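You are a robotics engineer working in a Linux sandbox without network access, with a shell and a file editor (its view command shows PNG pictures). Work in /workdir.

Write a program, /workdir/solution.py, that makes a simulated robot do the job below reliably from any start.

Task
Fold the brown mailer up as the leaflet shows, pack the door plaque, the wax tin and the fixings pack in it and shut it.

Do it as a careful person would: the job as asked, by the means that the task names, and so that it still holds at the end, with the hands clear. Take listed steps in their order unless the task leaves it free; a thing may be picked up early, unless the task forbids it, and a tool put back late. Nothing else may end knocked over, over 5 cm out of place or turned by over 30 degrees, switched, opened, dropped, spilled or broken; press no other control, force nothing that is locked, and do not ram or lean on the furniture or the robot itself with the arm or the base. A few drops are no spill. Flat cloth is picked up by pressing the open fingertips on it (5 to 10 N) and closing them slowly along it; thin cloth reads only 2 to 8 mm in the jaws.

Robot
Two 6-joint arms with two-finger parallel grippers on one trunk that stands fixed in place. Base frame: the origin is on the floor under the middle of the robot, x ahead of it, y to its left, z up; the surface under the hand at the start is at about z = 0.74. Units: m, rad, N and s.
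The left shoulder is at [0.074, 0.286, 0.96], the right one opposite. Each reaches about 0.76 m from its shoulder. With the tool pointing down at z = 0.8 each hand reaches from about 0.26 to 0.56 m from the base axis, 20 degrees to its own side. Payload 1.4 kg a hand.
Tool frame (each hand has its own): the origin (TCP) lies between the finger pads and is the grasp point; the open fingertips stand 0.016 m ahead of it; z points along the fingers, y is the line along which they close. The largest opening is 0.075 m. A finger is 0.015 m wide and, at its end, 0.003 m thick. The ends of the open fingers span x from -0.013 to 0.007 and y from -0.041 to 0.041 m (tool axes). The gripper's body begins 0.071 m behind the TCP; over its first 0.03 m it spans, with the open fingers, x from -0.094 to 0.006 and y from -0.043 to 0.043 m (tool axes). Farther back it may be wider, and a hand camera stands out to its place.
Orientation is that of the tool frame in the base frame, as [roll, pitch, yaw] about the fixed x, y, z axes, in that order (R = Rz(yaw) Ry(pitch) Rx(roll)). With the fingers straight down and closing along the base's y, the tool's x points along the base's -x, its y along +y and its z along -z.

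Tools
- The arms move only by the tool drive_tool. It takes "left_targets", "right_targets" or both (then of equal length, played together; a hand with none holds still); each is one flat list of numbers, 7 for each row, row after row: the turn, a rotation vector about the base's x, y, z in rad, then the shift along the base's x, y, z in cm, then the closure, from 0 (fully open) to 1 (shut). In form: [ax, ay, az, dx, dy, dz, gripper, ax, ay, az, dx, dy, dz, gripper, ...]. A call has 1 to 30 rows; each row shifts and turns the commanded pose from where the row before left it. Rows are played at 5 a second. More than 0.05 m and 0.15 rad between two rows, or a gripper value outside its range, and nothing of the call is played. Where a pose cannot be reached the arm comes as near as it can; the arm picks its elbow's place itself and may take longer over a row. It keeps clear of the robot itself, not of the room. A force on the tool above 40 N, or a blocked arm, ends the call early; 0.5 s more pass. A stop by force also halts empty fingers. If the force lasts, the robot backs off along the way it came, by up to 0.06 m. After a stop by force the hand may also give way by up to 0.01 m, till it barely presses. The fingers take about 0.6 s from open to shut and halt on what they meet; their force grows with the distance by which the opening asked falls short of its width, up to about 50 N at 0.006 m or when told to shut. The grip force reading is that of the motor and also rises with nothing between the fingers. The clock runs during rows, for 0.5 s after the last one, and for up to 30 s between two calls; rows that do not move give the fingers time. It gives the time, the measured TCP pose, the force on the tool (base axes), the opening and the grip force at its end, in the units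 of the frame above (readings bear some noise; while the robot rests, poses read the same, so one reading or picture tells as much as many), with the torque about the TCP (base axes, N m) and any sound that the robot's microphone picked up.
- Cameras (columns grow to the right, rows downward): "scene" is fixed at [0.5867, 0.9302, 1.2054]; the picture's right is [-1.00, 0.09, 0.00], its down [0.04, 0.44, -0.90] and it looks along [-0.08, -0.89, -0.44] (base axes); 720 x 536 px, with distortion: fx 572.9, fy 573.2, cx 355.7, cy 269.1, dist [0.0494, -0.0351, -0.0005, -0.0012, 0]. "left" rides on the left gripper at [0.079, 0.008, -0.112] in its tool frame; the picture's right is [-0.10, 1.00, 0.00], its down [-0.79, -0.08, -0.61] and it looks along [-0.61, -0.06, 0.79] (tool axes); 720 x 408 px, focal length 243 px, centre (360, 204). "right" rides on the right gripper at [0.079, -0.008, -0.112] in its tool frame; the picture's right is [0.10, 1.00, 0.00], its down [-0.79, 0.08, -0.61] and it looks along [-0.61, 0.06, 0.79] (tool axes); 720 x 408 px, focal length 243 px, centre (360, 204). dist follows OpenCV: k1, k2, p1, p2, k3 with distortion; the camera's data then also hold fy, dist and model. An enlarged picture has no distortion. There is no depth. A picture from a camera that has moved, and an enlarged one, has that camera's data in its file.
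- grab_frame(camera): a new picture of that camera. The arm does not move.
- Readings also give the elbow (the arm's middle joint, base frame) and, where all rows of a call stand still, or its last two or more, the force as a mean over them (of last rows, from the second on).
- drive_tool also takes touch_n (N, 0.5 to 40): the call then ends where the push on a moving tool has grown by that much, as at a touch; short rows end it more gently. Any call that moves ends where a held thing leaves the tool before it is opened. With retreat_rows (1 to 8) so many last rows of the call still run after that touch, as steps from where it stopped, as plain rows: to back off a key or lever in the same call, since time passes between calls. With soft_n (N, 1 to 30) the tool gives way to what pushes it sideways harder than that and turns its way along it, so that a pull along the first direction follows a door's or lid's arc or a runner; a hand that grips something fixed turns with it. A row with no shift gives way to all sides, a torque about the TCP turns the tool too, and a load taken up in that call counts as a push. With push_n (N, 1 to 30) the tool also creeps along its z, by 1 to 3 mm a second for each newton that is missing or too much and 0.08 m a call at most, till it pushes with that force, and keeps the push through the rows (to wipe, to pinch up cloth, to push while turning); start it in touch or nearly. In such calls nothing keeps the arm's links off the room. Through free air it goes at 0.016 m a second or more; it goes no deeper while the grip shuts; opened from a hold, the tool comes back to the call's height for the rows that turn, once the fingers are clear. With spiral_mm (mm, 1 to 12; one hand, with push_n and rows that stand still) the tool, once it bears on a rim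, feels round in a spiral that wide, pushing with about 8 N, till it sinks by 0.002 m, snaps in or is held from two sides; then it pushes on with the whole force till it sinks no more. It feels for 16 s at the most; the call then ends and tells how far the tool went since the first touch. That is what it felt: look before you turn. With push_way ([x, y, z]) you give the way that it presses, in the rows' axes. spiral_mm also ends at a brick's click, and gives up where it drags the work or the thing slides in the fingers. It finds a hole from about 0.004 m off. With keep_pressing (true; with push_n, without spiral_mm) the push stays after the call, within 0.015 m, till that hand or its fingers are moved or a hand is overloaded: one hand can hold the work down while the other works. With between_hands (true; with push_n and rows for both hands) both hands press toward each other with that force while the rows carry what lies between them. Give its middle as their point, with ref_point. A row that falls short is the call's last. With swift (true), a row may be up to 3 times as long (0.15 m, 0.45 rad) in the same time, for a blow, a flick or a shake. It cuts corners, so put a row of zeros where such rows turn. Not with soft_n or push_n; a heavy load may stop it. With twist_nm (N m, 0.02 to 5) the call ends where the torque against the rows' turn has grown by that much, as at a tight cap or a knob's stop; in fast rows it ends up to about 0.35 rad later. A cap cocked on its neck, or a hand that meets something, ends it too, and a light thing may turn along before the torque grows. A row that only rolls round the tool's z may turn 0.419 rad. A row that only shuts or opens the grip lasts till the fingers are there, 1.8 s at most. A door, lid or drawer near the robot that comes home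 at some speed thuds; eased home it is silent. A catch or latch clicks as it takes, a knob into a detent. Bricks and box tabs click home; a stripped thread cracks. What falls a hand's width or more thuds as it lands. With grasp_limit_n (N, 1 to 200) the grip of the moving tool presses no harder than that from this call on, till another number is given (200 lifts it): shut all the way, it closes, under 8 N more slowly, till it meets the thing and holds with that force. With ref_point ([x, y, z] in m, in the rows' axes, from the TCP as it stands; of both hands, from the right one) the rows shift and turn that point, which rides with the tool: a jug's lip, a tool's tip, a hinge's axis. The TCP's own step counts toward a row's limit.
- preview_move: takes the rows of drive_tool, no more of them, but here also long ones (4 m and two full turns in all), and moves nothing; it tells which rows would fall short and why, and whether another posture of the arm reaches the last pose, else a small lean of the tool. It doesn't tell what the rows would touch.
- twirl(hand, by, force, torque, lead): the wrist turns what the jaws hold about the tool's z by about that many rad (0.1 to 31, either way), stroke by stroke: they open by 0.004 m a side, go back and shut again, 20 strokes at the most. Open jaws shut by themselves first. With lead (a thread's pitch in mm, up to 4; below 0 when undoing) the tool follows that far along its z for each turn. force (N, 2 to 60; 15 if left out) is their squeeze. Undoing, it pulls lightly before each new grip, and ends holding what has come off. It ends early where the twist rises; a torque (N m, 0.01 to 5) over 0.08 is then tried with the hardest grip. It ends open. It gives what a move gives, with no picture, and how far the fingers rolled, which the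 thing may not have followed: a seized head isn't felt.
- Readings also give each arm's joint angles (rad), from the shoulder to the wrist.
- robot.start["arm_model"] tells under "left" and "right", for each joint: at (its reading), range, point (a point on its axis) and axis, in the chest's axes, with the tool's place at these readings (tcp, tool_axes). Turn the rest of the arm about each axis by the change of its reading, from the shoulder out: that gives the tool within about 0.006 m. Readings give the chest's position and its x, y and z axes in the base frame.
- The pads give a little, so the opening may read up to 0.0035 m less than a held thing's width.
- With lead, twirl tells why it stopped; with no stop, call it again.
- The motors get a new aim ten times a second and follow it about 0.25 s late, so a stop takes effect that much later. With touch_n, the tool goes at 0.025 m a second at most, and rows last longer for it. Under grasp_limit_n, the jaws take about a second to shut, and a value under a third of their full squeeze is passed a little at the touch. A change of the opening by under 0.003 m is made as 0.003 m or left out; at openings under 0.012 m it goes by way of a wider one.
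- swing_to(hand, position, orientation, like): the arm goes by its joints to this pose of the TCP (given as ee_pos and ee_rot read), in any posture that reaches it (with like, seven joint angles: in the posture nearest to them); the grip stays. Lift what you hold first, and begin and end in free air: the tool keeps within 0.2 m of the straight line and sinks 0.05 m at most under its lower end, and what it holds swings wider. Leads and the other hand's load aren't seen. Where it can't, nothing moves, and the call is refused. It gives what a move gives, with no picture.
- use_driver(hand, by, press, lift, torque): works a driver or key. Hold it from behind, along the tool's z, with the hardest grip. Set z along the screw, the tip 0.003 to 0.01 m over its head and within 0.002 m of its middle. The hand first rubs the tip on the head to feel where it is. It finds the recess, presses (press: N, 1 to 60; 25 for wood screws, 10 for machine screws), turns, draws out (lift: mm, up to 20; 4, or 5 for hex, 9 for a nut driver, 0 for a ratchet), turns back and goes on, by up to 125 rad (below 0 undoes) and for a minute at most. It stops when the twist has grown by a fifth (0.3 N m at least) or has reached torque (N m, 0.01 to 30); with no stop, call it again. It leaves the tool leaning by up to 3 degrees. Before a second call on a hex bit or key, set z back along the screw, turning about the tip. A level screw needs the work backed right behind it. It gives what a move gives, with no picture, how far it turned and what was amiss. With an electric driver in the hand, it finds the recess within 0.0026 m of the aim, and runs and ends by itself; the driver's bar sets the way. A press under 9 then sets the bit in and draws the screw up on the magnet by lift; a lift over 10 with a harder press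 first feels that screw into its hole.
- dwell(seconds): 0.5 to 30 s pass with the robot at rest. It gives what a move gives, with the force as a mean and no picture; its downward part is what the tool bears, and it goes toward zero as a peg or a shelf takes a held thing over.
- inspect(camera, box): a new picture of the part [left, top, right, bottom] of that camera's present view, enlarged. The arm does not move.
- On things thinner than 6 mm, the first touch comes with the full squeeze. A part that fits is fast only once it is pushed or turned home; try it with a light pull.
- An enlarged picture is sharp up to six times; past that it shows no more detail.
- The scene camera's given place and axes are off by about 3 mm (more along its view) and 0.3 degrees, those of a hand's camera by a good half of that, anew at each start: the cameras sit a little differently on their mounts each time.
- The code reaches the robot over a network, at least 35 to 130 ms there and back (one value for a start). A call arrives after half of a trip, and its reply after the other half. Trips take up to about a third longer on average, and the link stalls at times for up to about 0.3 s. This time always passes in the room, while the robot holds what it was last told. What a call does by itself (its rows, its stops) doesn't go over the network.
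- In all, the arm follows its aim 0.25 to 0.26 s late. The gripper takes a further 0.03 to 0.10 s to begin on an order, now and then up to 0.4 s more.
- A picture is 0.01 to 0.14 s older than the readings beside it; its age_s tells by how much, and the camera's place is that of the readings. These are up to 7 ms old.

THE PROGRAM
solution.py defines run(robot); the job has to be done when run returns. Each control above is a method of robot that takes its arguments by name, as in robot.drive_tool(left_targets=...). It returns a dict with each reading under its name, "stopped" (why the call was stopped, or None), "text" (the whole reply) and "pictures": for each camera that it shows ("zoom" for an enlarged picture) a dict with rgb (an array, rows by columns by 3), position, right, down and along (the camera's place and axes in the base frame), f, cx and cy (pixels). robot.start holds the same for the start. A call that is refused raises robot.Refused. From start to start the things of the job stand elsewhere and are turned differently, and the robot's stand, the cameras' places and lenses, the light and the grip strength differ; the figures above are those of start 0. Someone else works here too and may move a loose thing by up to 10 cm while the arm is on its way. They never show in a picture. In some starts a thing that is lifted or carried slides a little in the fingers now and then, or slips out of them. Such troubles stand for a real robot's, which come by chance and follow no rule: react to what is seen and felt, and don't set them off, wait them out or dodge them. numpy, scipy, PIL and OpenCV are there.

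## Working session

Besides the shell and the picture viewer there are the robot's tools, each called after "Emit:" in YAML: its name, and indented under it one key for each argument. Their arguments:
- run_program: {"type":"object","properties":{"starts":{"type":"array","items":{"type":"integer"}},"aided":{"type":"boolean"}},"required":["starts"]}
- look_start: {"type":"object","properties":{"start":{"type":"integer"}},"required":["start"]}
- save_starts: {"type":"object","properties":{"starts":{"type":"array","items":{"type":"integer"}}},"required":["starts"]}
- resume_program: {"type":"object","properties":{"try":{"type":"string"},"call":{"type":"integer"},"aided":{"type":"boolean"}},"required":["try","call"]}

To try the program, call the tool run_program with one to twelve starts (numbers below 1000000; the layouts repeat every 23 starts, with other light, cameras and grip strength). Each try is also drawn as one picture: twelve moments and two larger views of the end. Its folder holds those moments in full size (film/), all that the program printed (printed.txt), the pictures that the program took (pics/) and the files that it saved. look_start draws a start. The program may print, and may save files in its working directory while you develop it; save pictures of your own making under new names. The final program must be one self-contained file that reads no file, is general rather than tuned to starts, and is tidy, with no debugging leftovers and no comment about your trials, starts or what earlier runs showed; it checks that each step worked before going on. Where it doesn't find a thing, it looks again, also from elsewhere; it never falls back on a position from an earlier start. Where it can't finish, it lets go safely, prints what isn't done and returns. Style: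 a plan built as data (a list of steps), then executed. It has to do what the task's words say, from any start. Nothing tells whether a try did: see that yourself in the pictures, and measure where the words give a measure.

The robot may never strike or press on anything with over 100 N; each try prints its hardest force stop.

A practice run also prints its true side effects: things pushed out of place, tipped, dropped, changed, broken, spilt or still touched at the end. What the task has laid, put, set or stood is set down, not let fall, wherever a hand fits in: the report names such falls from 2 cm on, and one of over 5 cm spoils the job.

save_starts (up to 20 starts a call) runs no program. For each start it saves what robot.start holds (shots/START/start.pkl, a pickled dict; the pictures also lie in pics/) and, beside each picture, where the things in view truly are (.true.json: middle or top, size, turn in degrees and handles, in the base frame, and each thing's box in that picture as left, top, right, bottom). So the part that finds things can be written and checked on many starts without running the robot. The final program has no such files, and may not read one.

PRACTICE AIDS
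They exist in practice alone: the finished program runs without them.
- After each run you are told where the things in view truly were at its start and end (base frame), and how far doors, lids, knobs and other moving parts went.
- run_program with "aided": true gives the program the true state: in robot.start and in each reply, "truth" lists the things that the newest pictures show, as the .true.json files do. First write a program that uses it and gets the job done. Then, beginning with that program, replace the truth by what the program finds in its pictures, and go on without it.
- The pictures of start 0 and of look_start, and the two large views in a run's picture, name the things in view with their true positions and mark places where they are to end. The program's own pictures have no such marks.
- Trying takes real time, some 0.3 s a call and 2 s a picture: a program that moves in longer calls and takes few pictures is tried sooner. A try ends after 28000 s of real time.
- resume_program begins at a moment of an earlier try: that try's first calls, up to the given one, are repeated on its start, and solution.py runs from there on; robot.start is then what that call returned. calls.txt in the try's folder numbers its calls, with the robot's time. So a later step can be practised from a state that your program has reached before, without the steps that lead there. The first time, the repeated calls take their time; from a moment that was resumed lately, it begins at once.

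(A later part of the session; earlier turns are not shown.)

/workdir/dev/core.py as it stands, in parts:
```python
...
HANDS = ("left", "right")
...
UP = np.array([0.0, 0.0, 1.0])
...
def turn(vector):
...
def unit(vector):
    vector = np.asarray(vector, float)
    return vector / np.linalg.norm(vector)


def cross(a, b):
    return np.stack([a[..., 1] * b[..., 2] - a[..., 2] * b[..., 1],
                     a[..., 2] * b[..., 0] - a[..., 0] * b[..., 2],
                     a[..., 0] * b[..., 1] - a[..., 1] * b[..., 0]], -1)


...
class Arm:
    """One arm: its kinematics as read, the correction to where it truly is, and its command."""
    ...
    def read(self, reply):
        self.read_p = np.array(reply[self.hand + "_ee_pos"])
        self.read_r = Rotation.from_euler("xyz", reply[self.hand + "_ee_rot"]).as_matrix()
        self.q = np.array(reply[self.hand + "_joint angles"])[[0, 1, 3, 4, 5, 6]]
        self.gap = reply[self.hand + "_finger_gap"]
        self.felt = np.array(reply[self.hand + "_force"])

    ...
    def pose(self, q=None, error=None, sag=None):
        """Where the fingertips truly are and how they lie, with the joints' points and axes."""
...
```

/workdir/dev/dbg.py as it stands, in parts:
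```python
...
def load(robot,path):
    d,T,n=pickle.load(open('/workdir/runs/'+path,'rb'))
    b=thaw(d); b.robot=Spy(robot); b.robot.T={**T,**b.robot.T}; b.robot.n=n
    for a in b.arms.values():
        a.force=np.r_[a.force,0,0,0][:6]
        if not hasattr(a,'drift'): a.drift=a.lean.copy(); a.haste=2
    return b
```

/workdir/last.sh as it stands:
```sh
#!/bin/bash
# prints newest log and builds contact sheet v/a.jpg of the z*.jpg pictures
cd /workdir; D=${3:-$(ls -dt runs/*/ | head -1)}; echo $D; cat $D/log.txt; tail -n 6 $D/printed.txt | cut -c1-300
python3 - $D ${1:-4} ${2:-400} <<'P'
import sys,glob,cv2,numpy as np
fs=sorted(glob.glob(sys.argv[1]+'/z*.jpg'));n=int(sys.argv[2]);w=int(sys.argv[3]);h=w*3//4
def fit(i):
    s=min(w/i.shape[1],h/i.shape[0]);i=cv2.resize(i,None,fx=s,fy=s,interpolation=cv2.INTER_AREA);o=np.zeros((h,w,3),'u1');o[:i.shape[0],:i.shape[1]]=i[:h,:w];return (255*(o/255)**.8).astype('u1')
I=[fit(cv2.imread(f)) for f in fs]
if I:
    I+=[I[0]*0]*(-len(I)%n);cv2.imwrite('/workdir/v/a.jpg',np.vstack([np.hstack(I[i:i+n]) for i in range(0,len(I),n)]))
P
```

```bash
cd /workdir && ./last.sh
```

```text
runs/028_start5/
points [[0.06, 0.3, 0.919], [0.074, 0.286, 0.96], [0.131, 0.231, 1.212], [0.31, 0.055, 1.193], [0.339, 0.027, 1.119], [0.311, 0.054, 1.084]] axes [[0.0, 0.0, -1.0], [0.7, 0.71, 0.0], [0.7, 0.71, 0.0], [0.7, 0.71, 0.0], [0.71, -0.7, 0.01], [-0.01, -0.0, 1.0]] tcp [268.3  55.1 952.4] q0 [0.77632, 0.30299, 1.58266, 1.24878, 1.57987, 0.76585] [-2.58309, -1.53589, 0.03491, -1.53589, 0.03491, -2.05949] [3.01942, 2.05949, 3.05433, 1.53589, 3.10669, 2.05949]
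('body', -60, 0.745, 0, 0, 0) left hand would fall short: row 17, 18, 19, 20, 21, 22, 23, 24, 25, 26, 27, 28, 29 (row 17: the arm would meet the robot's body; short by 0.011 m and 0.0 rad; no clear posture reaches the last pose from here)
('body', -60, 0.745, 0, 0, 1.3) left hand would fall short: row 22, 23, 24, 25, 26, 27, 28, 29 (row 22: the arm would meet the robot's body; short by 0.01 m and 0.0 rad; no clear posture reaches the last pose from here)
('body', -40, 0.745, 0, 0.6, 0) left hand would fall short: row 14, 15, 16, 17, 18, 19, 20, 21, 22, 23, 24, 25, 26, 27, 28, 29 (row 14: the arm would meet the robot's body; short by 0.009 m and 0.0 rad; no clear posture reaches the last pose from here; it does with the tool turned by [-0.087, 0.471, 0.209] rad about the base axes)
```

```bash
cd /workdir && cat > dev/geom.py <<'E'
# offline kinematic / clearance model
import pickle,sys,re,numpy as np,cv2
exec(open('/workdir/dev/core.py').read())
np.set_printoptions(suppress=True,linewidth=200,precision=2)
_S=pickle.load(open('/workdir/shots/5/start.pkl','rb'))
ARMS={h:Arm(h,_S) for h in HANDS}
def Rz(a): return turn(UP*a)
def seg(a,b,r,n): return [(*(np.array(a)+(np.array(b)-np.array(a))*t),r) for t in np.linspace(0,1,n)]
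def hand_spheres(gap):
    "x,y,z(tool frame about the tip),r in mm"
    S=[]
    for s in(-1,1):
        for h,xm in((1.2,-3.5),(6,-9),(13,-16),(22,-25),(33,-36),(44,-46),(54,-58),(64,-80),(73,-88)):
            th=np.interp(h,[0,25,67],[2.2,7,20]); r=min(th/2,8)
            for x in np.linspace(8.5-r,xm+2+r,max(3,int((6-xm)/max(2.2*r,5))+1)):
                S.append((x,s*(gap/2+th-r),-h,r))
                if h>60: S.append((x,s*(gap/2+r),-h,r))
    nf=len(S)
    for x in np.linspace(-82,-2,6):
        for y in np.linspace(-31,31,5): S.append((x,y,-92,12))
    S+=seg((-42,0,-120),(-42,0,-195),29,5)+[(-80,0,-114,14)]+seg((-10,0,-139),(75,0,-139),6,9)+[(90,0,-139,17)]
    return np.array(S)/1000,nf
_H={}
def spheres(arm,q,gap=0):
    g=int(round(gap/5)*5)
    if g not in _H: _H[g]=hand_spheres(g)
    H,nf=_H[g]; tip,R,P,A=arm.pose(q)
    S=[np.c_[H[:,:3]@R.T+tip,H[:,3]]]
    w=tip+R@[-.042,0,-.183]; j4=w+np.cross(A[4],A[3])*np.sign(np.cross(A[4],A[3])@(P[3]-w))*.07
    el=P[2]; up=np.cross(A[3],unit(j4-el)); up*=np.sign(up[2])
    S.append(np.array(seg(w+A[4]*.045,w+A[4]*.066,.033,2)+seg(w+A[4]*.04,j4,.03,3)+seg(j4-A[3]*.012,j4+A[3]*.012,.033,2)+seg(j4,el+up*.04,.032,8)+seg(el,P[1],.04,7)))
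    return np.vstack(S),nf
def dist_ss(A,B): return (np.linalg.norm(A[:,None,:3]-B[None,:,:3],axis=2)-A[:,None,3]-B[None,:,3])
def sd_box(S,lo,hi):
    d=np.maximum(np.array(lo)-S[:,:3],S[:,:3]-hi); return np.linalg.norm(np.maximum(d,0),axis=1)+np.minimum(d.max(1),0)-S[:,3]
E
cat > an10.py <<'E'
exec(open('dev/geom.py').read())
out,start,pl,pr=pickle.load(open('runs/028_start5/probe.pkl','rb')); start['pictures']={'left':pl,'right':pr}
L,R=Arm('left',start),Arm('right',start); D=[];A=[]
for tag,Q,qr,txt in out:
    m=re.search(r'\(row (\d+): (.*?); short by ([\d.]+)',txt)
    if not m: 
        if tag[0]=='body': D.append((tag,Q[-1],0))
        continue
    k=int(m[1])-1
    if k<4: continue
    if 'body' in m[2] and tag[0]=='body': D.append((tag,Q[k-1],1))
    elif 'other arm' in m[2]: d=dist_ss(spheres(L,Q[k-1])[0],spheres(R,qr)[0]); i=np.unravel_index(d.argmin(),d.shape); A.append((round(d.min()*1000),*i))
    else: print(tag,m[2])
print(len(spheres(L,Q[0])[0]),spheres(L,Q[0])[1],[tuple(map(int,a)) for a in A])
SS=[spheres(L,q)[0][:-9] for _,q,_ in D]; hit=np.array([h for *_,h in D]); print(len(D),hit.sum())
def f(p,det=0):
    r=[];w=[]
    for S in SS:
        d=np.stack([sd_box(S,[-1,-.5,p[1]],[p[0],.5,p[2]]),np.linalg.norm(S[:,:2]-[.06,.3],axis=1)-S[:,3]-p[3]+np.maximum(0,p[1]-S[:,2])]); r.append(d.min()); w.append(np.unravel_index(d.argmin(),d.shape))
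    r=np.array(r); r=np.where(hit,r,np.minimum(r,0))
    return (r,w) if det else r
best=min((least_squares(f,[x,z,z+.1,.08],loss='soft_l1',f_scale=.005) for x in(.15,.2) for z in(.6,.8,.86)),key=lambda r:r.cost); print(best.x*1000)
r,w=f(best.x,1); print(np.sort(np.round(r*1000)))
print([(D[i][0][1:],int(r[i]*1000),tuple(map(int,w[i]))) for i in np.argsort(-abs(r))[:8]])
E
python3 an10.py
```

```text
172 104 [(7, 109, 102), (-14, 130, 101), (-23, 149, 135), (16, 108, 108), (-15, 139, 107), (-8, 124, 38), (-6, 149, 150), (-19, 149, 134), (-18, 113, 113), (-31, 104, 134), (-3, 60, 10), (-10, 105, 113), (-10, 119, 113), (-14, 129, 38), (9, 88, 133), (-16, 108, 113), (-18, 139, 108), (-8, 129, 117), (-29, 149, 134), (-15, 129, 109), (-15, 131, 129), (14, 149, 135), (-5, 105, 104), (-18, 104, 119), (-8, 149, 136), (12, 149, 135), (-16, 115, 104), (-14, 37, 129), (-3, 65, 13), (-20, 125, 105), (-16, 124, 119), (-18, 123, 104), (-17, 106, 109), (-18, 105, 129), (-5, 74, 21), (-10, 149, 135)]
114 34
[161.13 805.93 862.63 -82.03]
[-16.  -8.  -7.  -6.  -6.  -6.  -3.  -3.  -3.  -2.  -2.  -2.  -2.  -2.  -1.  -1.  -1.  -1.  -1.  -1.   0.   0.   0.   0.   0.   0.   0.   0.   0.   0.   0.   0.   0.   0.   0.   0.   0.   0.   0.
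   0.   0.   0.   0.   0.   0.   0.   0.   0.   0.   0.   0.   0.   0.   0.   0.   0.   0.   0.   0.   0.   0.   0.   0.   0.   0.   0.   0.   0.   0.   0.   0.   0.   0.   0.   0.   0.   0.   0.
   0.   0.   0.   0.   0.   0.   0.   0.   0.   0.   0.   0.   0.   0.   0.   0.   0.   0.   1.   1.   1.   2.   2.   2.   2.   3.   3.   3.   4.   4.   5.   5.   6.   6.   9.  10.]
[((25, 0.745, 0, -0.6, -1.3), -16, (0, 147)), ((-60, 0.745, 0, -0.6, 1.3), 10, (0, 82)), ((-40, 0.745, 0, 0.6, 1.3), 8, (0, 149)), ((-40, 0.745, 0, 0.6, 0), -8, (0, 149)), ((25, 0.745, 0, -0.6, 1.3), -6, (0, 137)), ((-40, 0.745, 0, -0.6, 0), -6, (0, 149)), ((25, 0.745, 0.7, 0, 0), 5, (0, 149)), ((0, 0.745, 0, 0.6, 0), -5, (0, 149))]
```

```bash
cd /workdir; ls; ls dev; wc -l dev/*.py; cat mk.sh last.sh
```

```text
E6.pkl
O6.pkl
S.pkl
an1.py
an10.py
an2.py
an3.py
an4.py
an5.py
an6.py
an7.py
an8.py
an9.py
dev
geo.py
last.sh
mk.sh
pics
rect.py
runs
shots
solution.py
start0
v
base.py
cal0.py
core.py
dbg.py
e1.py
e2.py
e3.py
e4.py
e5.py
e6.py
e7.py
e8.py
geom.py
kin.py
vis0.py
vis1.py
   66 dev/base.py
   39 dev/cal0.py
  285 dev/core.py
   64 dev/dbg.py
   15 dev/e1.py
   21 dev/e2.py
   28 dev/e3.py
   14 dev/e4.py
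   17 dev/e5.py
   14 dev/e6.py
   13 dev/e7.py
   35 dev/e8.py
   35 dev/geom.py
   26 dev/kin.py
   20 dev/vis0.py
   13 dev/vis1.py
  705 total
#!/bin/bash
cd /workdir; cat "$@" > solution.py
#!/bin/bash
# prints newest log and builds contact sheet v/a.jpg of the z*.jpg pictures
cd /workdir; D=${3:-$(ls -dt runs/*/ | head -1)}; echo $D; cat $D/log.txt; tail -n 6 $D/printed.txt | cut -c1-300
python3 - $D ${1:-4} ${2:-400} <<'P'
import sys,glob,cv2,numpy as np
fs=sorted(glob.glob(sys.argv[1]+'/z*.jpg'));n=int(sys.argv[2]);w=int(sys.argv[3]);h=w*3//4
def fit(i):
    s=min(w/i.shape[1],h/i.shape[0]);i=cv2.resize(i,None,fx=s,fy=s,interpolation=cv2.INTER_AREA);o=np.zeros((h,w,3),'u1');o[:i.shape[0],:i.shape[1]]=i[:h,:w];return (255*(o/255)**.8).astype('u1')
I=[fit(cv2.imread(f)) for f in fs]
if I:
    I+=[I[0]*0]*(-len(I)%n);cv2.imwrite('/workdir/v/a.jpg',np.vstack([np.hstack(I[i:i+n]) for i in range(0,len(I),n)]))
P
```

```bash
cd /workdir; cat dev/core.py; cat dev/dbg.py
```

```text
import cv2
import numpy as np
from scipy.optimize import least_squares
from scipy.spatial.transform import Rotation

HANDS = ("left", "right")
TABLE = 0.74
UP = np.array([0.0, 0.0, 1.0])
TIP = np.array([-0.002, 0.0, 0.016])
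STIFFNESS = np.array([80.0, 80.0, 80.0, 10.0, 10.0, 10.0])
FRICTION = np.array([0.0035, 0.009, 0.008, 0.013, 0.015, 0.013])
FRICTION_PER_NM = np.array([0.0, 0.0013, 0.001, 0.0, 0.0, 0.0])
FLEX = np.array([0.0, 0.0005, 0.001, 0.007, 0.007, 0.0])


class Trouble(Exception):
    """A step could not be done."""


def turn(vector):
    angle = np.sqrt(vector[0] ** 2 + vector[1] ** 2 + vector[2] ** 2)
    if angle < 1e-12:
        return np.eye(3)
    x, y, z = vector[0] / angle, vector[1] / angle, vector[2] / angle
    k = np.array([[0, -z, y], [z, 0, -x], [-y, x, 0]])
    return np.eye(3) + np.sin(angle) * k + (1 - np.cos(angle)) * k @ k


def turn_of(matrix):
    return Rotation.from_matrix(matrix).as_rotvec()


def unit(vector):
    vector = np.asarray(vector, float)
    return vector / np.linalg.norm(vector)


def cross(a, b):
    return np.stack([a[..., 1] * b[..., 2] - a[..., 2] * b[..., 1],
                     a[..., 2] * b[..., 0] - a[..., 0] * b[..., 2],
                     a[..., 0] * b[..., 1] - a[..., 1] * b[..., 0]], -1)


def frame(z, x):
    """Tool axes with the fingers along z and the camera's side toward x."""
    z = unit(z)
    x = unit(np.asarray(x, float) - z * (z @ x))
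    return np.column_stack([x, cross(z, x), z])


def camera_of(picture):
    axes = np.column_stack([picture["right"], picture["down"], picture["along"]])
    return np.array(picture["position"], float), Rotation.from_matrix(axes).as_matrix()


class Arm:
    """One arm: its kinematics as read, the correction to where it truly is, and its command."""

    PRIOR = np.array([.01, .015, .015, .08, .06, .06] + [.02] * 3 + [.008] * 3 + [.0018] * 3 + [.003] * 3)

    def __init__(self, hand, start):
        self.hand = hand
        model, used = start["arm_model"][hand], [0, 1, 3, 4, 5, 6]
        chest, axes = np.array(start["chest position"]), np.array(start["chest axes"], float).T
        self.q0 = np.array(model["at"])[used]
        self.low, self.high = np.array(model["range"])[used].T
        self.points = np.array(model["point"])[used] @ axes.T + chest
        self.axes = np.array([unit(axes @ a) for a in np.array(model["axis"])[used]])
        self.p0 = axes @ model["tcp"] + chest
        self.r0 = Rotation.from_matrix(axes @ np.array(model["tool_axes"]).T).as_matrix()
        self.error = np.zeros(18)
        self.read(start)
        self.command = (self.read_p, self.read_r)
        self.aim, self.lean, self.force = self.q.copy(), np.zeros(6), np.zeros(6)
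        self.trim, self.drift, self.haste = np.zeros(6), np.zeros(6), 2.0
        self.grip = 0.0
        place, axes = camera_of(start["pictures"][hand])
        self.mount = (self.read_r.T @ (place - self.read_p), self.read_r.T @ axes)

    def read(self, reply):
        self.read_p = np.array(reply[self.hand + "_ee_pos"])
        self.read_r = Rotation.from_euler("xyz", reply[self.hand + "_ee_rot"]).as_matrix()
        self.q = np.array(reply[self.hand + "_joint angles"])[[0, 1, 3, 4, 5, 6]]
        self.gap = reply[self.hand + "_finger_gap"]
        self.felt = np.array(reply[self.hand + "_force"])

    def chain(self, q):
        """TCP, tool axes, and each joint's point and axis, as the motors tell them."""
        r, t = np.eye(3), np.zeros(3)
        points, axes = np.zeros((6, 3)), np.zeros((6, 3))
        for i in range(6):
            axes[i], points[i] = r @ self.axes[i], r @ self.points[i] + t
            r = r @ turn(self.axes[i] * (q[i] - self.q0[i]))
            t = points[i] - r @ self.points[i]
        return r @ self.p0 + t, r @ self.r0, points, axes

    def weight(self, q):
        """The torque that the arm's own weight puts on each joint."""
        p, r, points, axes = self.chain(q)
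        centres = np.array([points[1], (points[1] + points[2]) / 2, (points[2] + points[3]) / 2,
                            points[4], points[4], p + r @ [-0.04, 0, -0.12]])
        masses = np.array([0, 1.2, 1.0, 0.45, 0, 1.0])
        levers = np.cumsum((masses[:, None] * centres)[::-1], 0)[::-1]
        levers -= np.cumsum(masses[::-1])[::-1, None] * points
        return (cross(levers, -9.8 * UP) * axes).sum(1)

    def pose(self, q=None, error=None, sag=None):
        """Where the fingertips truly are and how they lie, with the joints' points and axes."""
        q = self.q if q is None else q
        error = self.error if error is None else error
        sag = FLEX * self.weight(q) if sag is None else sag
        p, r, points, axes = self.chain(q + error[:6] + sag)
        tilt, foot = turn(error[9:12]), self.points[0]
        tip = foot + error[6:9] + tilt @ (p + r @ TIP - foot)
        return tip, tilt @ r, foot + error[6:9] + (points - foot) @ tilt.T, axes @ tilt.T

    def camera(self, q=None, error=None, sag=None):
        error = self.error if error is None else error
        tip, r = self.pose(q, error, sag)[:2]
        return tip + r @ (self.mount[0] + error[12:15] - TIP), r @ turn(error[15:18]) @ self.mount[1]

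    def solve(self, tip, r, q, rounds=25):
        """Joint readings that put the fingertips at this pose, and by how much they miss it."""
        scale = np.array([1, 1, 1, 0.1, 0.1, 0.1])
        low, high = self.low + 0.04, self.high - 0.04
        q = np.clip(q, low, high)
        for _ in range(rounds):
            at, axes_now, points, axes = self.pose(q)
            miss = np.r_[tip - at, turn_of(r @ axes_now.T)] * scale
            if miss @ miss < 1e-8:
                break
            jac = np.vstack([cross(axes, at - points).T, axes.T]) * scale[:, None]
            pull = jac.T @ miss
            jac[:, ((q <= low) & (pull < 0)) | ((q >= high) & (pull > 0))] = 0
            step = np.linalg.solve(jac.T @ jac + 2e-5 * np.eye(6), jac.T @ miss)
            q = np.clip(q + step * min(1, 0.4 / (np.abs(step).max() + 1e-9)), low, high)
            if np.abs(step).max() < 2e-4:
                break
        return q, float(np.linalg.norm(miss))

    def reach(self, tip, r):
        """Like solve, but from the arm's usual posture, whatever it is in now."""
        way = tip - self.points[0]
        swing = np.arctan2(way[1], way[0]) * self.axes[0][2]
        best = None
        for roll in (0.0, 1.5, -1.5):
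            found = self.solve(tip, r, np.array([swing, 0.5, 1.6, 0.7, 1.57, roll]), 40)
            best = found if best is None or found[1] < best[1] else best
            if best[1] < 1e-3:
                break
        return best

    def band(self, q):
        return FRICTION + FRICTION_PER_NM * np.abs(self.weight(q))

    def order(self, q, force):
        """The pose to command so that the joints come to q against their friction and push with force."""
        moved = q - self.aim
        self.drift = np.clip(self.drift + moved / 0.003, -1, 1)
        self.lean = self.lean + np.clip(self.drift - self.lean, -self.haste, self.haste)
        self.aim, self.force = q, force
        tip, _, points, axes = self.pose(q)
        push = (cross(axes, tip - points) @ force[:3] + axes @ force[3:]) / STIFFNESS
        aim = q + self.lean * self.band(q) + push + self.trim
        return self.chain(np.clip(aim, self.low + 0.005, self.high - 0.005))[:2]


class Way:
    """A waypoint of the fingertips; what is left out stays as it was."""

    def __init__(self, tip=None, axes=None, grip=None, force=None, step=0.012):
        self.tip, self.axes, self.grip, self.force, self.step = tip, axes, grip, force, step


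class Body:
    """Both arms, moved along paths of their fingertips."""

    def __init__(self, robot):
        self.robot = robot
        self.arms = {hand: Arm(hand, robot.start) for hand in HANDS}
        self.heard = ""

    def take(self, reply):
        for arm in self.arms.values():
            arm.read(reply)
        self.reply = reply

    def play(self, tracks, **options):
        """Drive the hands through their lists of (joints, grip, force), side by side."""
        count = max(len(track) for track in tracks.values())
        rows = {hand: [] for hand in tracks}
        for i in range(count):
            moves, parts = {}, 1
            for hand, track in tracks.items():
                arm = self.arms[hand]
                q, arm.grip, force = track[min(i, len(track) - 1)]
                p, r = arm.order(q, force)
                spin, shift = turn_of(r @ arm.command[1].T), p - arm.command[0]
                arm.command = (p, r)
                moves[hand] = np.r_[spin, shift * 100]
                parts = max(parts, int(np.linalg.norm(spin) / 0.148) + 1, int(np.linalg.norm(shift) / 0.049) + 1)
            for hand, move in moves.items():
                rows[hand] += [[*map(float, move / parts), float(self.arms[hand].grip)]] * parts
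        total = len(rows[hand])
        for first in range(0, total, 30):
            targets = {hand + "_targets": sum(rows[hand][first:first + 30], []) for hand in rows}
            self.take(self.robot.drive_tool(**targets, **options))
            if self.reply["stopped"]:
                raise Trouble("the move was stopped: " + self.reply["stopped"])
            if "out of reach" in self.reply["text"]:
                raise Trouble("a pose was out of reach")

    def trace(self, hand, ways, counts=None):
        """Joint targets along straight lines between waypoints."""
        arm = self.arms[hand]
        q, grip, force = arm.aim, arm.grip, arm.force
        tip, r = arm.pose(q)[:2]
        legs = []
        for k, way in enumerate(ways):
            to_tip = tip if way.tip is None else np.asarray(way.tip, float)
            to_r = r if way.axes is None else way.axes
            to_grip = grip if way.grip is None else way.grip
            to_force = force if way.force is None else np.r_[way.force, 0, 0, 0][:6]
            spin = turn_of(to_r @ r.T)
            count = max(1, int(np.ceil(max(np.linalg.norm(to_tip - tip) / way.step, abs(to_grip - grip) / 0.34,
                                           np.linalg.norm(spin) / min(0.12, 9 * way.step)) - 1e-3)))
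            count = max(count, counts[k]) if counts else count
            leg = []
            for t in np.arange(1, count + 1) / count:
                q, miss = arm.solve(tip + (to_tip - tip) * t, turn(spin * t) @ r, q)
                self.worst = max(getattr(self, "worst", 0), miss)
                leg.append((q, grip + (to_grip - grip) * t, force + (to_force - force) * t))
            legs.append(leg)
            tip, r, grip, force = to_tip, to_r, to_grip, to_force
        return legs

    def move(self, options=None, **paths):
        """Move one hand or both along waypoints; both reach their k-th waypoint together."""
        counts = None
        if len(paths) > 1:
            longest = max(len(ways) for ways in paths.values())
            paths = {hand: list(ways) + [Way()] * (longest - len(ways)) for hand, ways in paths.items()}
            counts = np.max([[len(leg) for leg in self.trace(*item)] for item in paths.items()], 0).tolist()
        self.play({hand: sum(self.trace(hand, ways, counts), []) for hand, ways in paths.items()}, **(options or {}))

    def flight(self, hand, tip, r, grip=None, floor=0.0):
        """Joint targets for a way through free air that keeps the wrist in range and stays above floor."""
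        arm = self.arms[hand]
        goal, miss = arm.reach(tip, r)
        self.worst = max(getattr(self, "worst", 0), miss)
        start, q = arm.pose(arm.aim)[0], arm.aim
        grip = arm.grip if grip is None else grip
        corners = [start, np.r_[start[:2], max(start[2], floor)], np.r_[tip[:2], max(tip[2], floor)], tip]
        track = []
        for k in range(3):
            a, b = corners[k], corners[k + 1]
            spin = np.abs(goal - arm.aim)[[0, 3, 4, 5]].max() if k == 1 else 0
            count = int(np.ceil(max(np.linalg.norm(b - a) / 0.035, spin / 0.12)))
            for t in np.arange(1, count + 1) / max(count, 1):
                guide = arm.aim + (goal - arm.aim) * (0, t, 1)[k]
                q = arm.solve(a + (b - a) * t, arm.pose(guide)[1], guide)[0]
                track.append((q, grip if k else arm.grip, np.zeros(6)))
        return track + [(goal, grip, np.zeros(6))]

    def fly(self, floor=0.0, **goals):
        self.play({hand: self.flight(hand, *goal, floor=floor) for hand, goal in goals.items()})

    def settle(self, *hands, within=0.001):
        """Nudge the joints that friction has left short of their aim."""
        for _ in range(3):
            tracks = {}
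            for hand in hands:
                arm = self.arms[hand]
                if np.linalg.norm(arm.pose()[0] - arm.pose(arm.aim)[0]) > within:
                    short = arm.aim - arm.q
                    far = np.abs(short) > np.array([0.0015, 0.0015, 0.0015, 0.003, 0.003, 0.006])
                    same = np.sign(short) == np.sign(arm.lean)
                    arm.trim = np.clip(arm.trim + np.where(far & same, short, 0), -0.03, 0.03)
                    arm.drift = np.where(far, np.sign(short), arm.lean)
                    tracks[hand] = [(arm.aim, arm.grip, arm.force)]
            if not tracks:
                break
            self.play(tracks)
        for hand in hands:
            self.arms[hand].trim = np.zeros(6)
import pickle, time, os
LOG=open('log.txt','w')
def log(*a):
    print(*[np.round(x,1) if isinstance(x,np.ndarray) else x for x in a],file=LOG,flush=True)
np.set_printoptions(suppress=True,linewidth=200)
def Rz(a): return turn(UP*a)
class Spy:
    """wraps the robot: counts calls, keeps the truth"""
    def __init__(s,robot):
        s.r=robot; s.start=robot.start; s.Refused=robot.Refused; s.T={}; s.n=0; s.note(robot.start); s.k=0; s.fresh=set()
    def note(s,r):
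        s.fresh=set()
        for t in r.get('truth',[]): s.T[t['name'].replace('brown mailer ','')]=t; s.fresh.add(t['name'].replace('brown mailer ',''))
    def __getattr__(s,name):
        def f(**kw):
            r=getattr(s.r,name)(**kw); s.n+=1; s.note(r)
            if name in('drive_tool','swing_to','preview_move'):
                txt=' '.join(l for l in r['text'].split('\n') if not l.startswith(('left_','right_','chest','clock')) and 'joints allow' not in l)
                if txt: log(f'   !#{s.n}',txt,[k for k in r if not k.startswith(('left_','right_','chest','clock','text','truth','pictures','stopped')) and 'allow' not in k],r['stopped'])
            return r
        return f
    def box(s):
        m=s.T['brown mailer']; a=np.radians(m['yaw'])
        for p,q in(('right outer wall','left outer wall'),):
            if p in s.fresh and q in s.fresh:
                d=np.array(s.T[p]['pivot'])-s.T[q]['pivot']; a=np.arctan2(d[1],d[0])
        return np.array(m['centre'][:2]+[TABLE]),Rz(a)
    def ang(s):
        return ' '.join(f"{''.join(w[0] for w in n.split()) if n!='lid' else n}{'' if n in s.fresh else '?'}={t['now']:.0f}" for n,t in s.T.items() if 'now' in t and abs(t['now'])>0.7)
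def state(b,tag,*hands):
    s=b.robot; c,B=s.box(); m=s.T['brown mailer']
    txt=' '.join(l for l in b.reply['text'].split('\n') if not l.startswith(('left_','right_','chest','clock')) and 'joints allow' not in l)
    out=[f"#{s.n} t{b.reply['clock']} {tag}"]
    for h in hands:
        a=b.arms[h]; out+=[h[0],B.T@(a.pose()[0]-c)*1000,'e',B.T@(a.pose()[0]-a.pose(a.aim)[0])*1000,'F',np.round(B.T@a.felt).astype(int)]+(['gap',round(a.gap*1000,1)] if a.gap>.001 else [])
    log(*out,'|',s.ang(),'|',m['centre'],m['yaw'],f"tilt{m['tilt']}" if m['tilt'] else '',f'MISS {b.worst*1000:.0f}' if getattr(b,'worst',0)>.002 else ''); b.worst=0
def zoom(b,name,P=None,size=0.42):
    s=b.robot; c=b.scene; P=s.box()[0]+[0,0,.04] if P is None else P
    d=np.array(P)-c['position']; z=d@c['along']; x=d@c['right']/z*c['f']+c['cx']; y=d@c['down']/z*c['f']+c['cy']; w=size/z*c['f']/2
    r=s.inspect(camera='scene',box=[int(max(0,x-w)),int(max(0,y-w*.75)),int(min(720,x+w)),int(min(536,y+w*.75))]); p=r['pictures']['zoom']
    s.k+=1; im=p['rgb'][:,:,::-1].copy(); cv2.putText(im,f'{s.n} {name}',(5,25),0,.8,(0,0,255),2); cv2.imwrite(f'z{s.k:02d}.jpg',im)
def snap(b,hand,name=''):
    s=b.robot; p=s.grab_frame(camera=hand)['pictures'][hand]
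    s.k+=1; im=p['rgb'][:,:,::-1].copy(); cv2.putText(im,f'{s.n} {name}',(5,25),0,.8,(0,0,255),2); cv2.imwrite(f'z{s.k:02d}.jpg',im); return p
def freeze(o):
    if type(o).__module__=='<run_path>': return ('@',type(o).__name__,{k:freeze(v) for k,v in o.__dict__.items() if k!='robot'})
    if type(o) is dict: return {k:freeze(v) for k,v in o.items()}
    if type(o) is list: return [freeze(v) for v in o]
    return o
def thaw(o):
    if type(o) is tuple and len(o)==3 and type(o[0]) is str and o[0]=='@':
        c=globals()[o[1]]; x=c.__new__(c); x.__dict__.update({k:thaw(v) for k,v in o[2].items()}); return x
    if type(o) is dict: return {k:thaw(v) for k,v in o.items()}
    if type(o) is list: return [thaw(v) for v in o]
    return o
def save(b):
    s=b.robot; pickle.dump((freeze(b),s.T,s.n),open(f'state{s.n}.pkl','wb')); log('SAVED',s.n)
def load(robot,path):
    d,T,n=pickle.load(open('/workdir/runs/'+path,'rb'))
    b=thaw(d); b.robot=Spy(robot); b.robot.T={**T,**b.robot.T}; b.robot.n=n
    for a in b.arms.values():
        a.force=np.r_[a.force,0,0,0][:6]
        if not hasattr(a,'drift'): a.drift=a.lean.copy(); a.haste=2
    return b
```

```bash
cd /workdir; cat dev/vis1.py; cat dev/cal0.py; cat dev/geom.py; cat dev/e4.py
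```

```text
HALF=[(0,-128.5),(6,-130.3),(10,-134.5),(11,-139.5),(104.9,-139.5),(104.9,-137.5),(142,-135),(167.5,-122),(167.5,-74),(163,-69.5),(163,-68),(181.3,-68),(181.3,-64),(259.5,-61),(259.5,-47),(263,-45),(263,-26),(259.5,-24),(259.5,24),(263,26),(263,45),(259.5,47),(259.5,61),(181.3,64),(181.3,68),(163,68),(163,69.5),(167.5,74),(167.5,122),(142,135),(104.9,137.5),(104.9,140),(97,141),(110,144),(120,149),(131,158),(140,168),(151,181),(161.5,197),(161.5,240),(97,263),(97,269),(92.5,269),(92.5,316),(90,326),(83,333),(73,336),(0,336)]
OUTLINE=np.array(HALF+[(-u,v) for u,v in HALF[-2:0:-1]])/1000
def samples(poly,step=.005):
    P=[];N=[]
    for a,b in zip(poly,np.roll(poly,-1,0)):
        L=np.linalg.norm(b-a)
        if L<.007: continue
        n=max(1,int((L-.004)/step)); d=(b-a)/L
        for k in range(n): P.append(a+d*(.002+(L-.004)*(k+.5)/n));N.append([d[1],-d[0]])
    return np.array(P),np.array(N)
def warm(rgb):
    f=cv2.GaussianBlur(rgb.astype('f4'),(0,0),.7); return (f[...,0]-f[...,2])/(f.sum(-1)+30),f.mean(-1)
def look(im,xy): return cv2.remap(im,xy[...,0].astype('f4'),xy[...,1].astype('f4'),cv2.INTER_LINEAR,borderMode=cv2.BORDER_CONSTANT,borderValue=np.nan)
P2,N2=samples(OUTLINE)
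def project(P,c,C,pic):
    d=(P-c)@C; z=np.maximum(d[...,2],1e-3); x=d[...,0]/z;y=d[...,1]/z
    return np.stack([x*pic['f']+pic['cx']-.5,y*pic['f']+pic['cy']-.5],-1),d[...,2]
def calibrate(b,h,c0,B):
    arm=b.arms[h]; obs=[]
    N=np.c_[N2,0*N2[:,0]]@B.T;P0=np.c_[P2,0*N2[:,0]]@B.T+c0
    def res(e):
        r=[e/arm.PRIOR]
        for q,sag,c,C,Wt in obs:
            c1,C1=arm.camera(q,e,sag); r.append(Wt@np.r_[c1-c,turn_of(C1@C.T)])
        return np.concatenate(r)
    sg=1 if h=='left' else -1
    for u,v,z,pitch,side,roll in[(40,0,170,0,0,0),(60,0,110,.1,.2,-1.2),(80,60,100,.5,-.3,-.8),(0,60,90,.6,.3,.3),(60,-30,100,.3,-.2,1.3),(150,-20,80,0,.3,.5),(30,-40,70,.1,-.3,0)]:
        t=c0+B@[-sg*u/1000,v/1000,z/1000]; rad=unit((t-arm.points[0])*[1,1,0])
        R=turn(np.cross(rad,UP)*pitch)@turn(rad*side)@Rz(roll)@frame(-UP,-rad)
        b.play({h:(lambda f:f+f[-1:]*2)(b.flight(h,t,R,1))})
        pic=b.robot.grab_frame(camera=h)['pictures'][h]; w,gray=warm(pic['rgb']); q=arm.q; sag=FLEX*arm.weight(q)
        c_,C_=arm.camera(q); x=np.zeros(6); pose=lambda x:(c_+x[:3],turn(x[3:])@C_)
        for rad in((50,40,30,20,12,6,3,3) if len(obs)<2 else (25,18,12,6,3,3)):
            c,C=pose(x);P=P0.copy();P[:,2]+=np.where(((c-P)*N).sum(1)>0,.0005,.003)
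            a,z=project(P,c,C,pic);t=project(P+np.cross(N,UP)*.001,c,C,pic)[0]-a;t/=np.linalg.norm(t,axis=1)[:,None]+1e-9;n=t[:,::-1]*[1,-1]
            n*=np.sign(((project(P+N*.001,c,C,pic)[0]-a)*n).sum(1))[:,None]
            s=np.arange(-rad-2,rad+2.1,.5);xy=np.clip(a[:,None]+n[:,None]*s[:,None],-9,2000);v=look(w,xy);g=look(gray,xy)
            d=np.nan_to_num(v[:,:-8]-v[:,8:])*(np.nan_to_num(g[:,8:])>62);k=d.argmax(1);ok=(d.max(1)>.07)&(z>.03)
            d2=np.nan_to_num(v[:,2:-6]-v[:,6:-2]);k=np.where(abs(np.arange(d.shape[1])-k[:,None])<=3,d2,-1).argmax(1)
            tg=(a+n*s[4:-4][k][:,None])[ok]
            fit=least_squares(lambda x:np.r_[((project(P[ok],*pose(x),pic)[0]-tg)*n[ok]).sum(1),x/([.02]*3+[.1]*3)],x,loss='cauchy',f_scale=rad/4,x_scale=.01,max_nfev=15); x=fit.x
        c,C=pose(x); tip,_,pts,ax=arm.pose(q); J=np.vstack([cross(ax,c-pts).T,ax.T])
        cov=np.linalg.inv(fit.jac.T@fit.jac)*4+J@J.T*.002**2+np.diag([.0004]*3+[.001]*3)**2
        obs.append((q,sag,c,C,np.linalg.cholesky(np.linalg.inv(cov)).T))
        before=arm.pose()[0]
        arm.error=least_squares(res,arm.error,loss='soft_l1',f_scale=2,x_scale=arm.PRIOR,max_nfev=15).x
        log(h,ok.sum(),(abs(fit.fun[:-6])<1.5).sum(),'change',(arm.pose()[0]-before)*1000)
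    log(arm.error*1000,'\n',res(arm.error)[18:])
def park(b,h):
    sg=1 if h=='left' else -1
    b.fly(**{h:(np.array([.33,sg*.36,.93]),frame([.2,0,-1],[-1,0,0]),1)},floor=.9)
def tool(B,z,x): return frame(B@np.array(z,float),B@np.array(x,float))
# offline kinematic / clearance model
import pickle,sys,re,numpy as np,cv2
exec(open('/workdir/dev/core.py').read())
np.set_printoptions(suppress=True,linewidth=200,precision=2)
_S=pickle.load(open('/workdir/shots/5/start.pkl','rb'))
ARMS={h:Arm(h,_S) for h in HANDS}
def Rz(a): return turn(UP*a)
def seg(a,b,r,n): return [(*(np.array(a)+(np.array(b)-np.array(a))*t),r) for t in np.linspace(0,1,n)]
def hand_spheres(gap):
    "x,y,z(tool frame about the tip),r in mm"
    S=[]
    for s in(-1,1):
        for h,xm in((1.2,-3.5),(6,-9),(13,-16),(22,-25),(33,-36),(44,-46),(54,-58),(64,-80),(73,-88)):
            th=np.interp(h,[0,25,67],[2.2,7,20]); r=min(th/2,8)
            for x in np.linspace(8.5-r,xm+2+r,max(3,int((6-xm)/max(2.2*r,5))+1)):
                S.append((x,s*(gap/2+th-r),-h,r))
                if h>60: S.append((x,s*(gap/2+r),-h,r))
    nf=len(S)
    for x in np.linspace(-82,-2,6):
        for y in np.linspace(-31,31,5): S.append((x,y,-92,12))
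    S+=seg((-42,0,-120),(-42,0,-195),29,5)+[(-80,0,-114,14)]+seg((-10,0,-139),(75,0,-139),6,9)+[(90,0,-139,17)]
    return np.array(S)/1000,nf
_H={}
def spheres(arm,q,gap=0):
    g=int(round(gap/5)*5)
    if g not in _H: _H[g]=hand_spheres(g)
    H,nf=_H[g]; tip,R,P,A=arm.pose(q)
    S=[np.c_[H[:,:3]@R.T+tip,H[:,3]]]
    w=tip+R@[-.042,0,-.183]; j4=w+np.cross(A[4],A[3])*np.sign(np.cross(A[4],A[3])@(P[3]-w))*.07
    el=P[2]; up=np.cross(A[3],unit(j4-el)); up*=np.sign(up[2])
    S.append(np.array(seg(w+A[4]*.045,w+A[4]*.066,.033,2)+seg(w+A[4]*.04,j4,.03,3)+seg(j4-A[3]*.012,j4+A[3]*.012,.033,2)+seg(j4,el+up*.04,.032,8)+seg(el,P[1],.04,7)))
    return np.vstack(S),nf
def dist_ss(A,B): return (np.linalg.norm(A[:,None,:3]-B[None,:,:3],axis=2)-A[:,None,3]-B[None,:,3])
def sd_box(S,lo,hi):
    d=np.maximum(np.array(lo)-S[:,:3],S[:,:3]-hi); return np.linalg.norm(np.maximum(d,0),axis=1)+np.minimum(d.max(1),0)-S[:,3]
def run(robot):
    b=Body(Spy(robot)); b.scene={k:v for k,v in robot.start['pictures']['scene'].items() if k!='rgb'}
    c,B=b.robot.box(); W=lambda *p: c+B@np.array(p)/1000
    park(b,'right'); calibrate(b,'left',c,B); park(b,'left'); calibrate(b,'right',c,B); save(b)
    Rr=tool(B,[-.4,.3,-1],[.5,-1,0])
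    b.fly(right=(W(30,0,20),Rr,1),floor=.8); b.settle('right'); state(b,'above','right')
    b.move(right=[Way(W(30,0,2),step=.006),Way(),Way(force=[0,0,-5]),Way(force=[0,0,-10])]); state(b,'hold','right')
    Rl=tool(B,[.3,0,-1],[0,-1,0])
    b.fly(left=(W(-280,0,20),Rl,1),floor=.8); b.settle('left'); state(b,'above','left'); save(b)
    b.move(left=[Way(W(-280,0,0),step=.006),Way(force=[0,0,-2])]); state(b,'down','left')
    b.move(left=[Way(W(-262,0,0),force=B@[0,0,-1],step=.004),Way(force=B@[3,0,-1])]); state(b,'in','left'); zoom(b,'in',W(-240,0,20),.25)
    b.move(left=[Way(W(-261,0,10),force=B@[3,0,0],step=.003)]); zoom(b,'up',W(-240,0,20),.25); state(b,'up','left')
    b.move(left=[Way(W(-258,0,25),force=B@[3,0,0],step=.003)]); zoom(b,'up',W(-240,0,20),.25); state(b,'up','left')
    b.move(left=[Way(W(-240,0,25),force=B@[0,0,0],step=.003)]); zoom(b,'in',W(-240,0,20),.25); state(b,'in','left')
```

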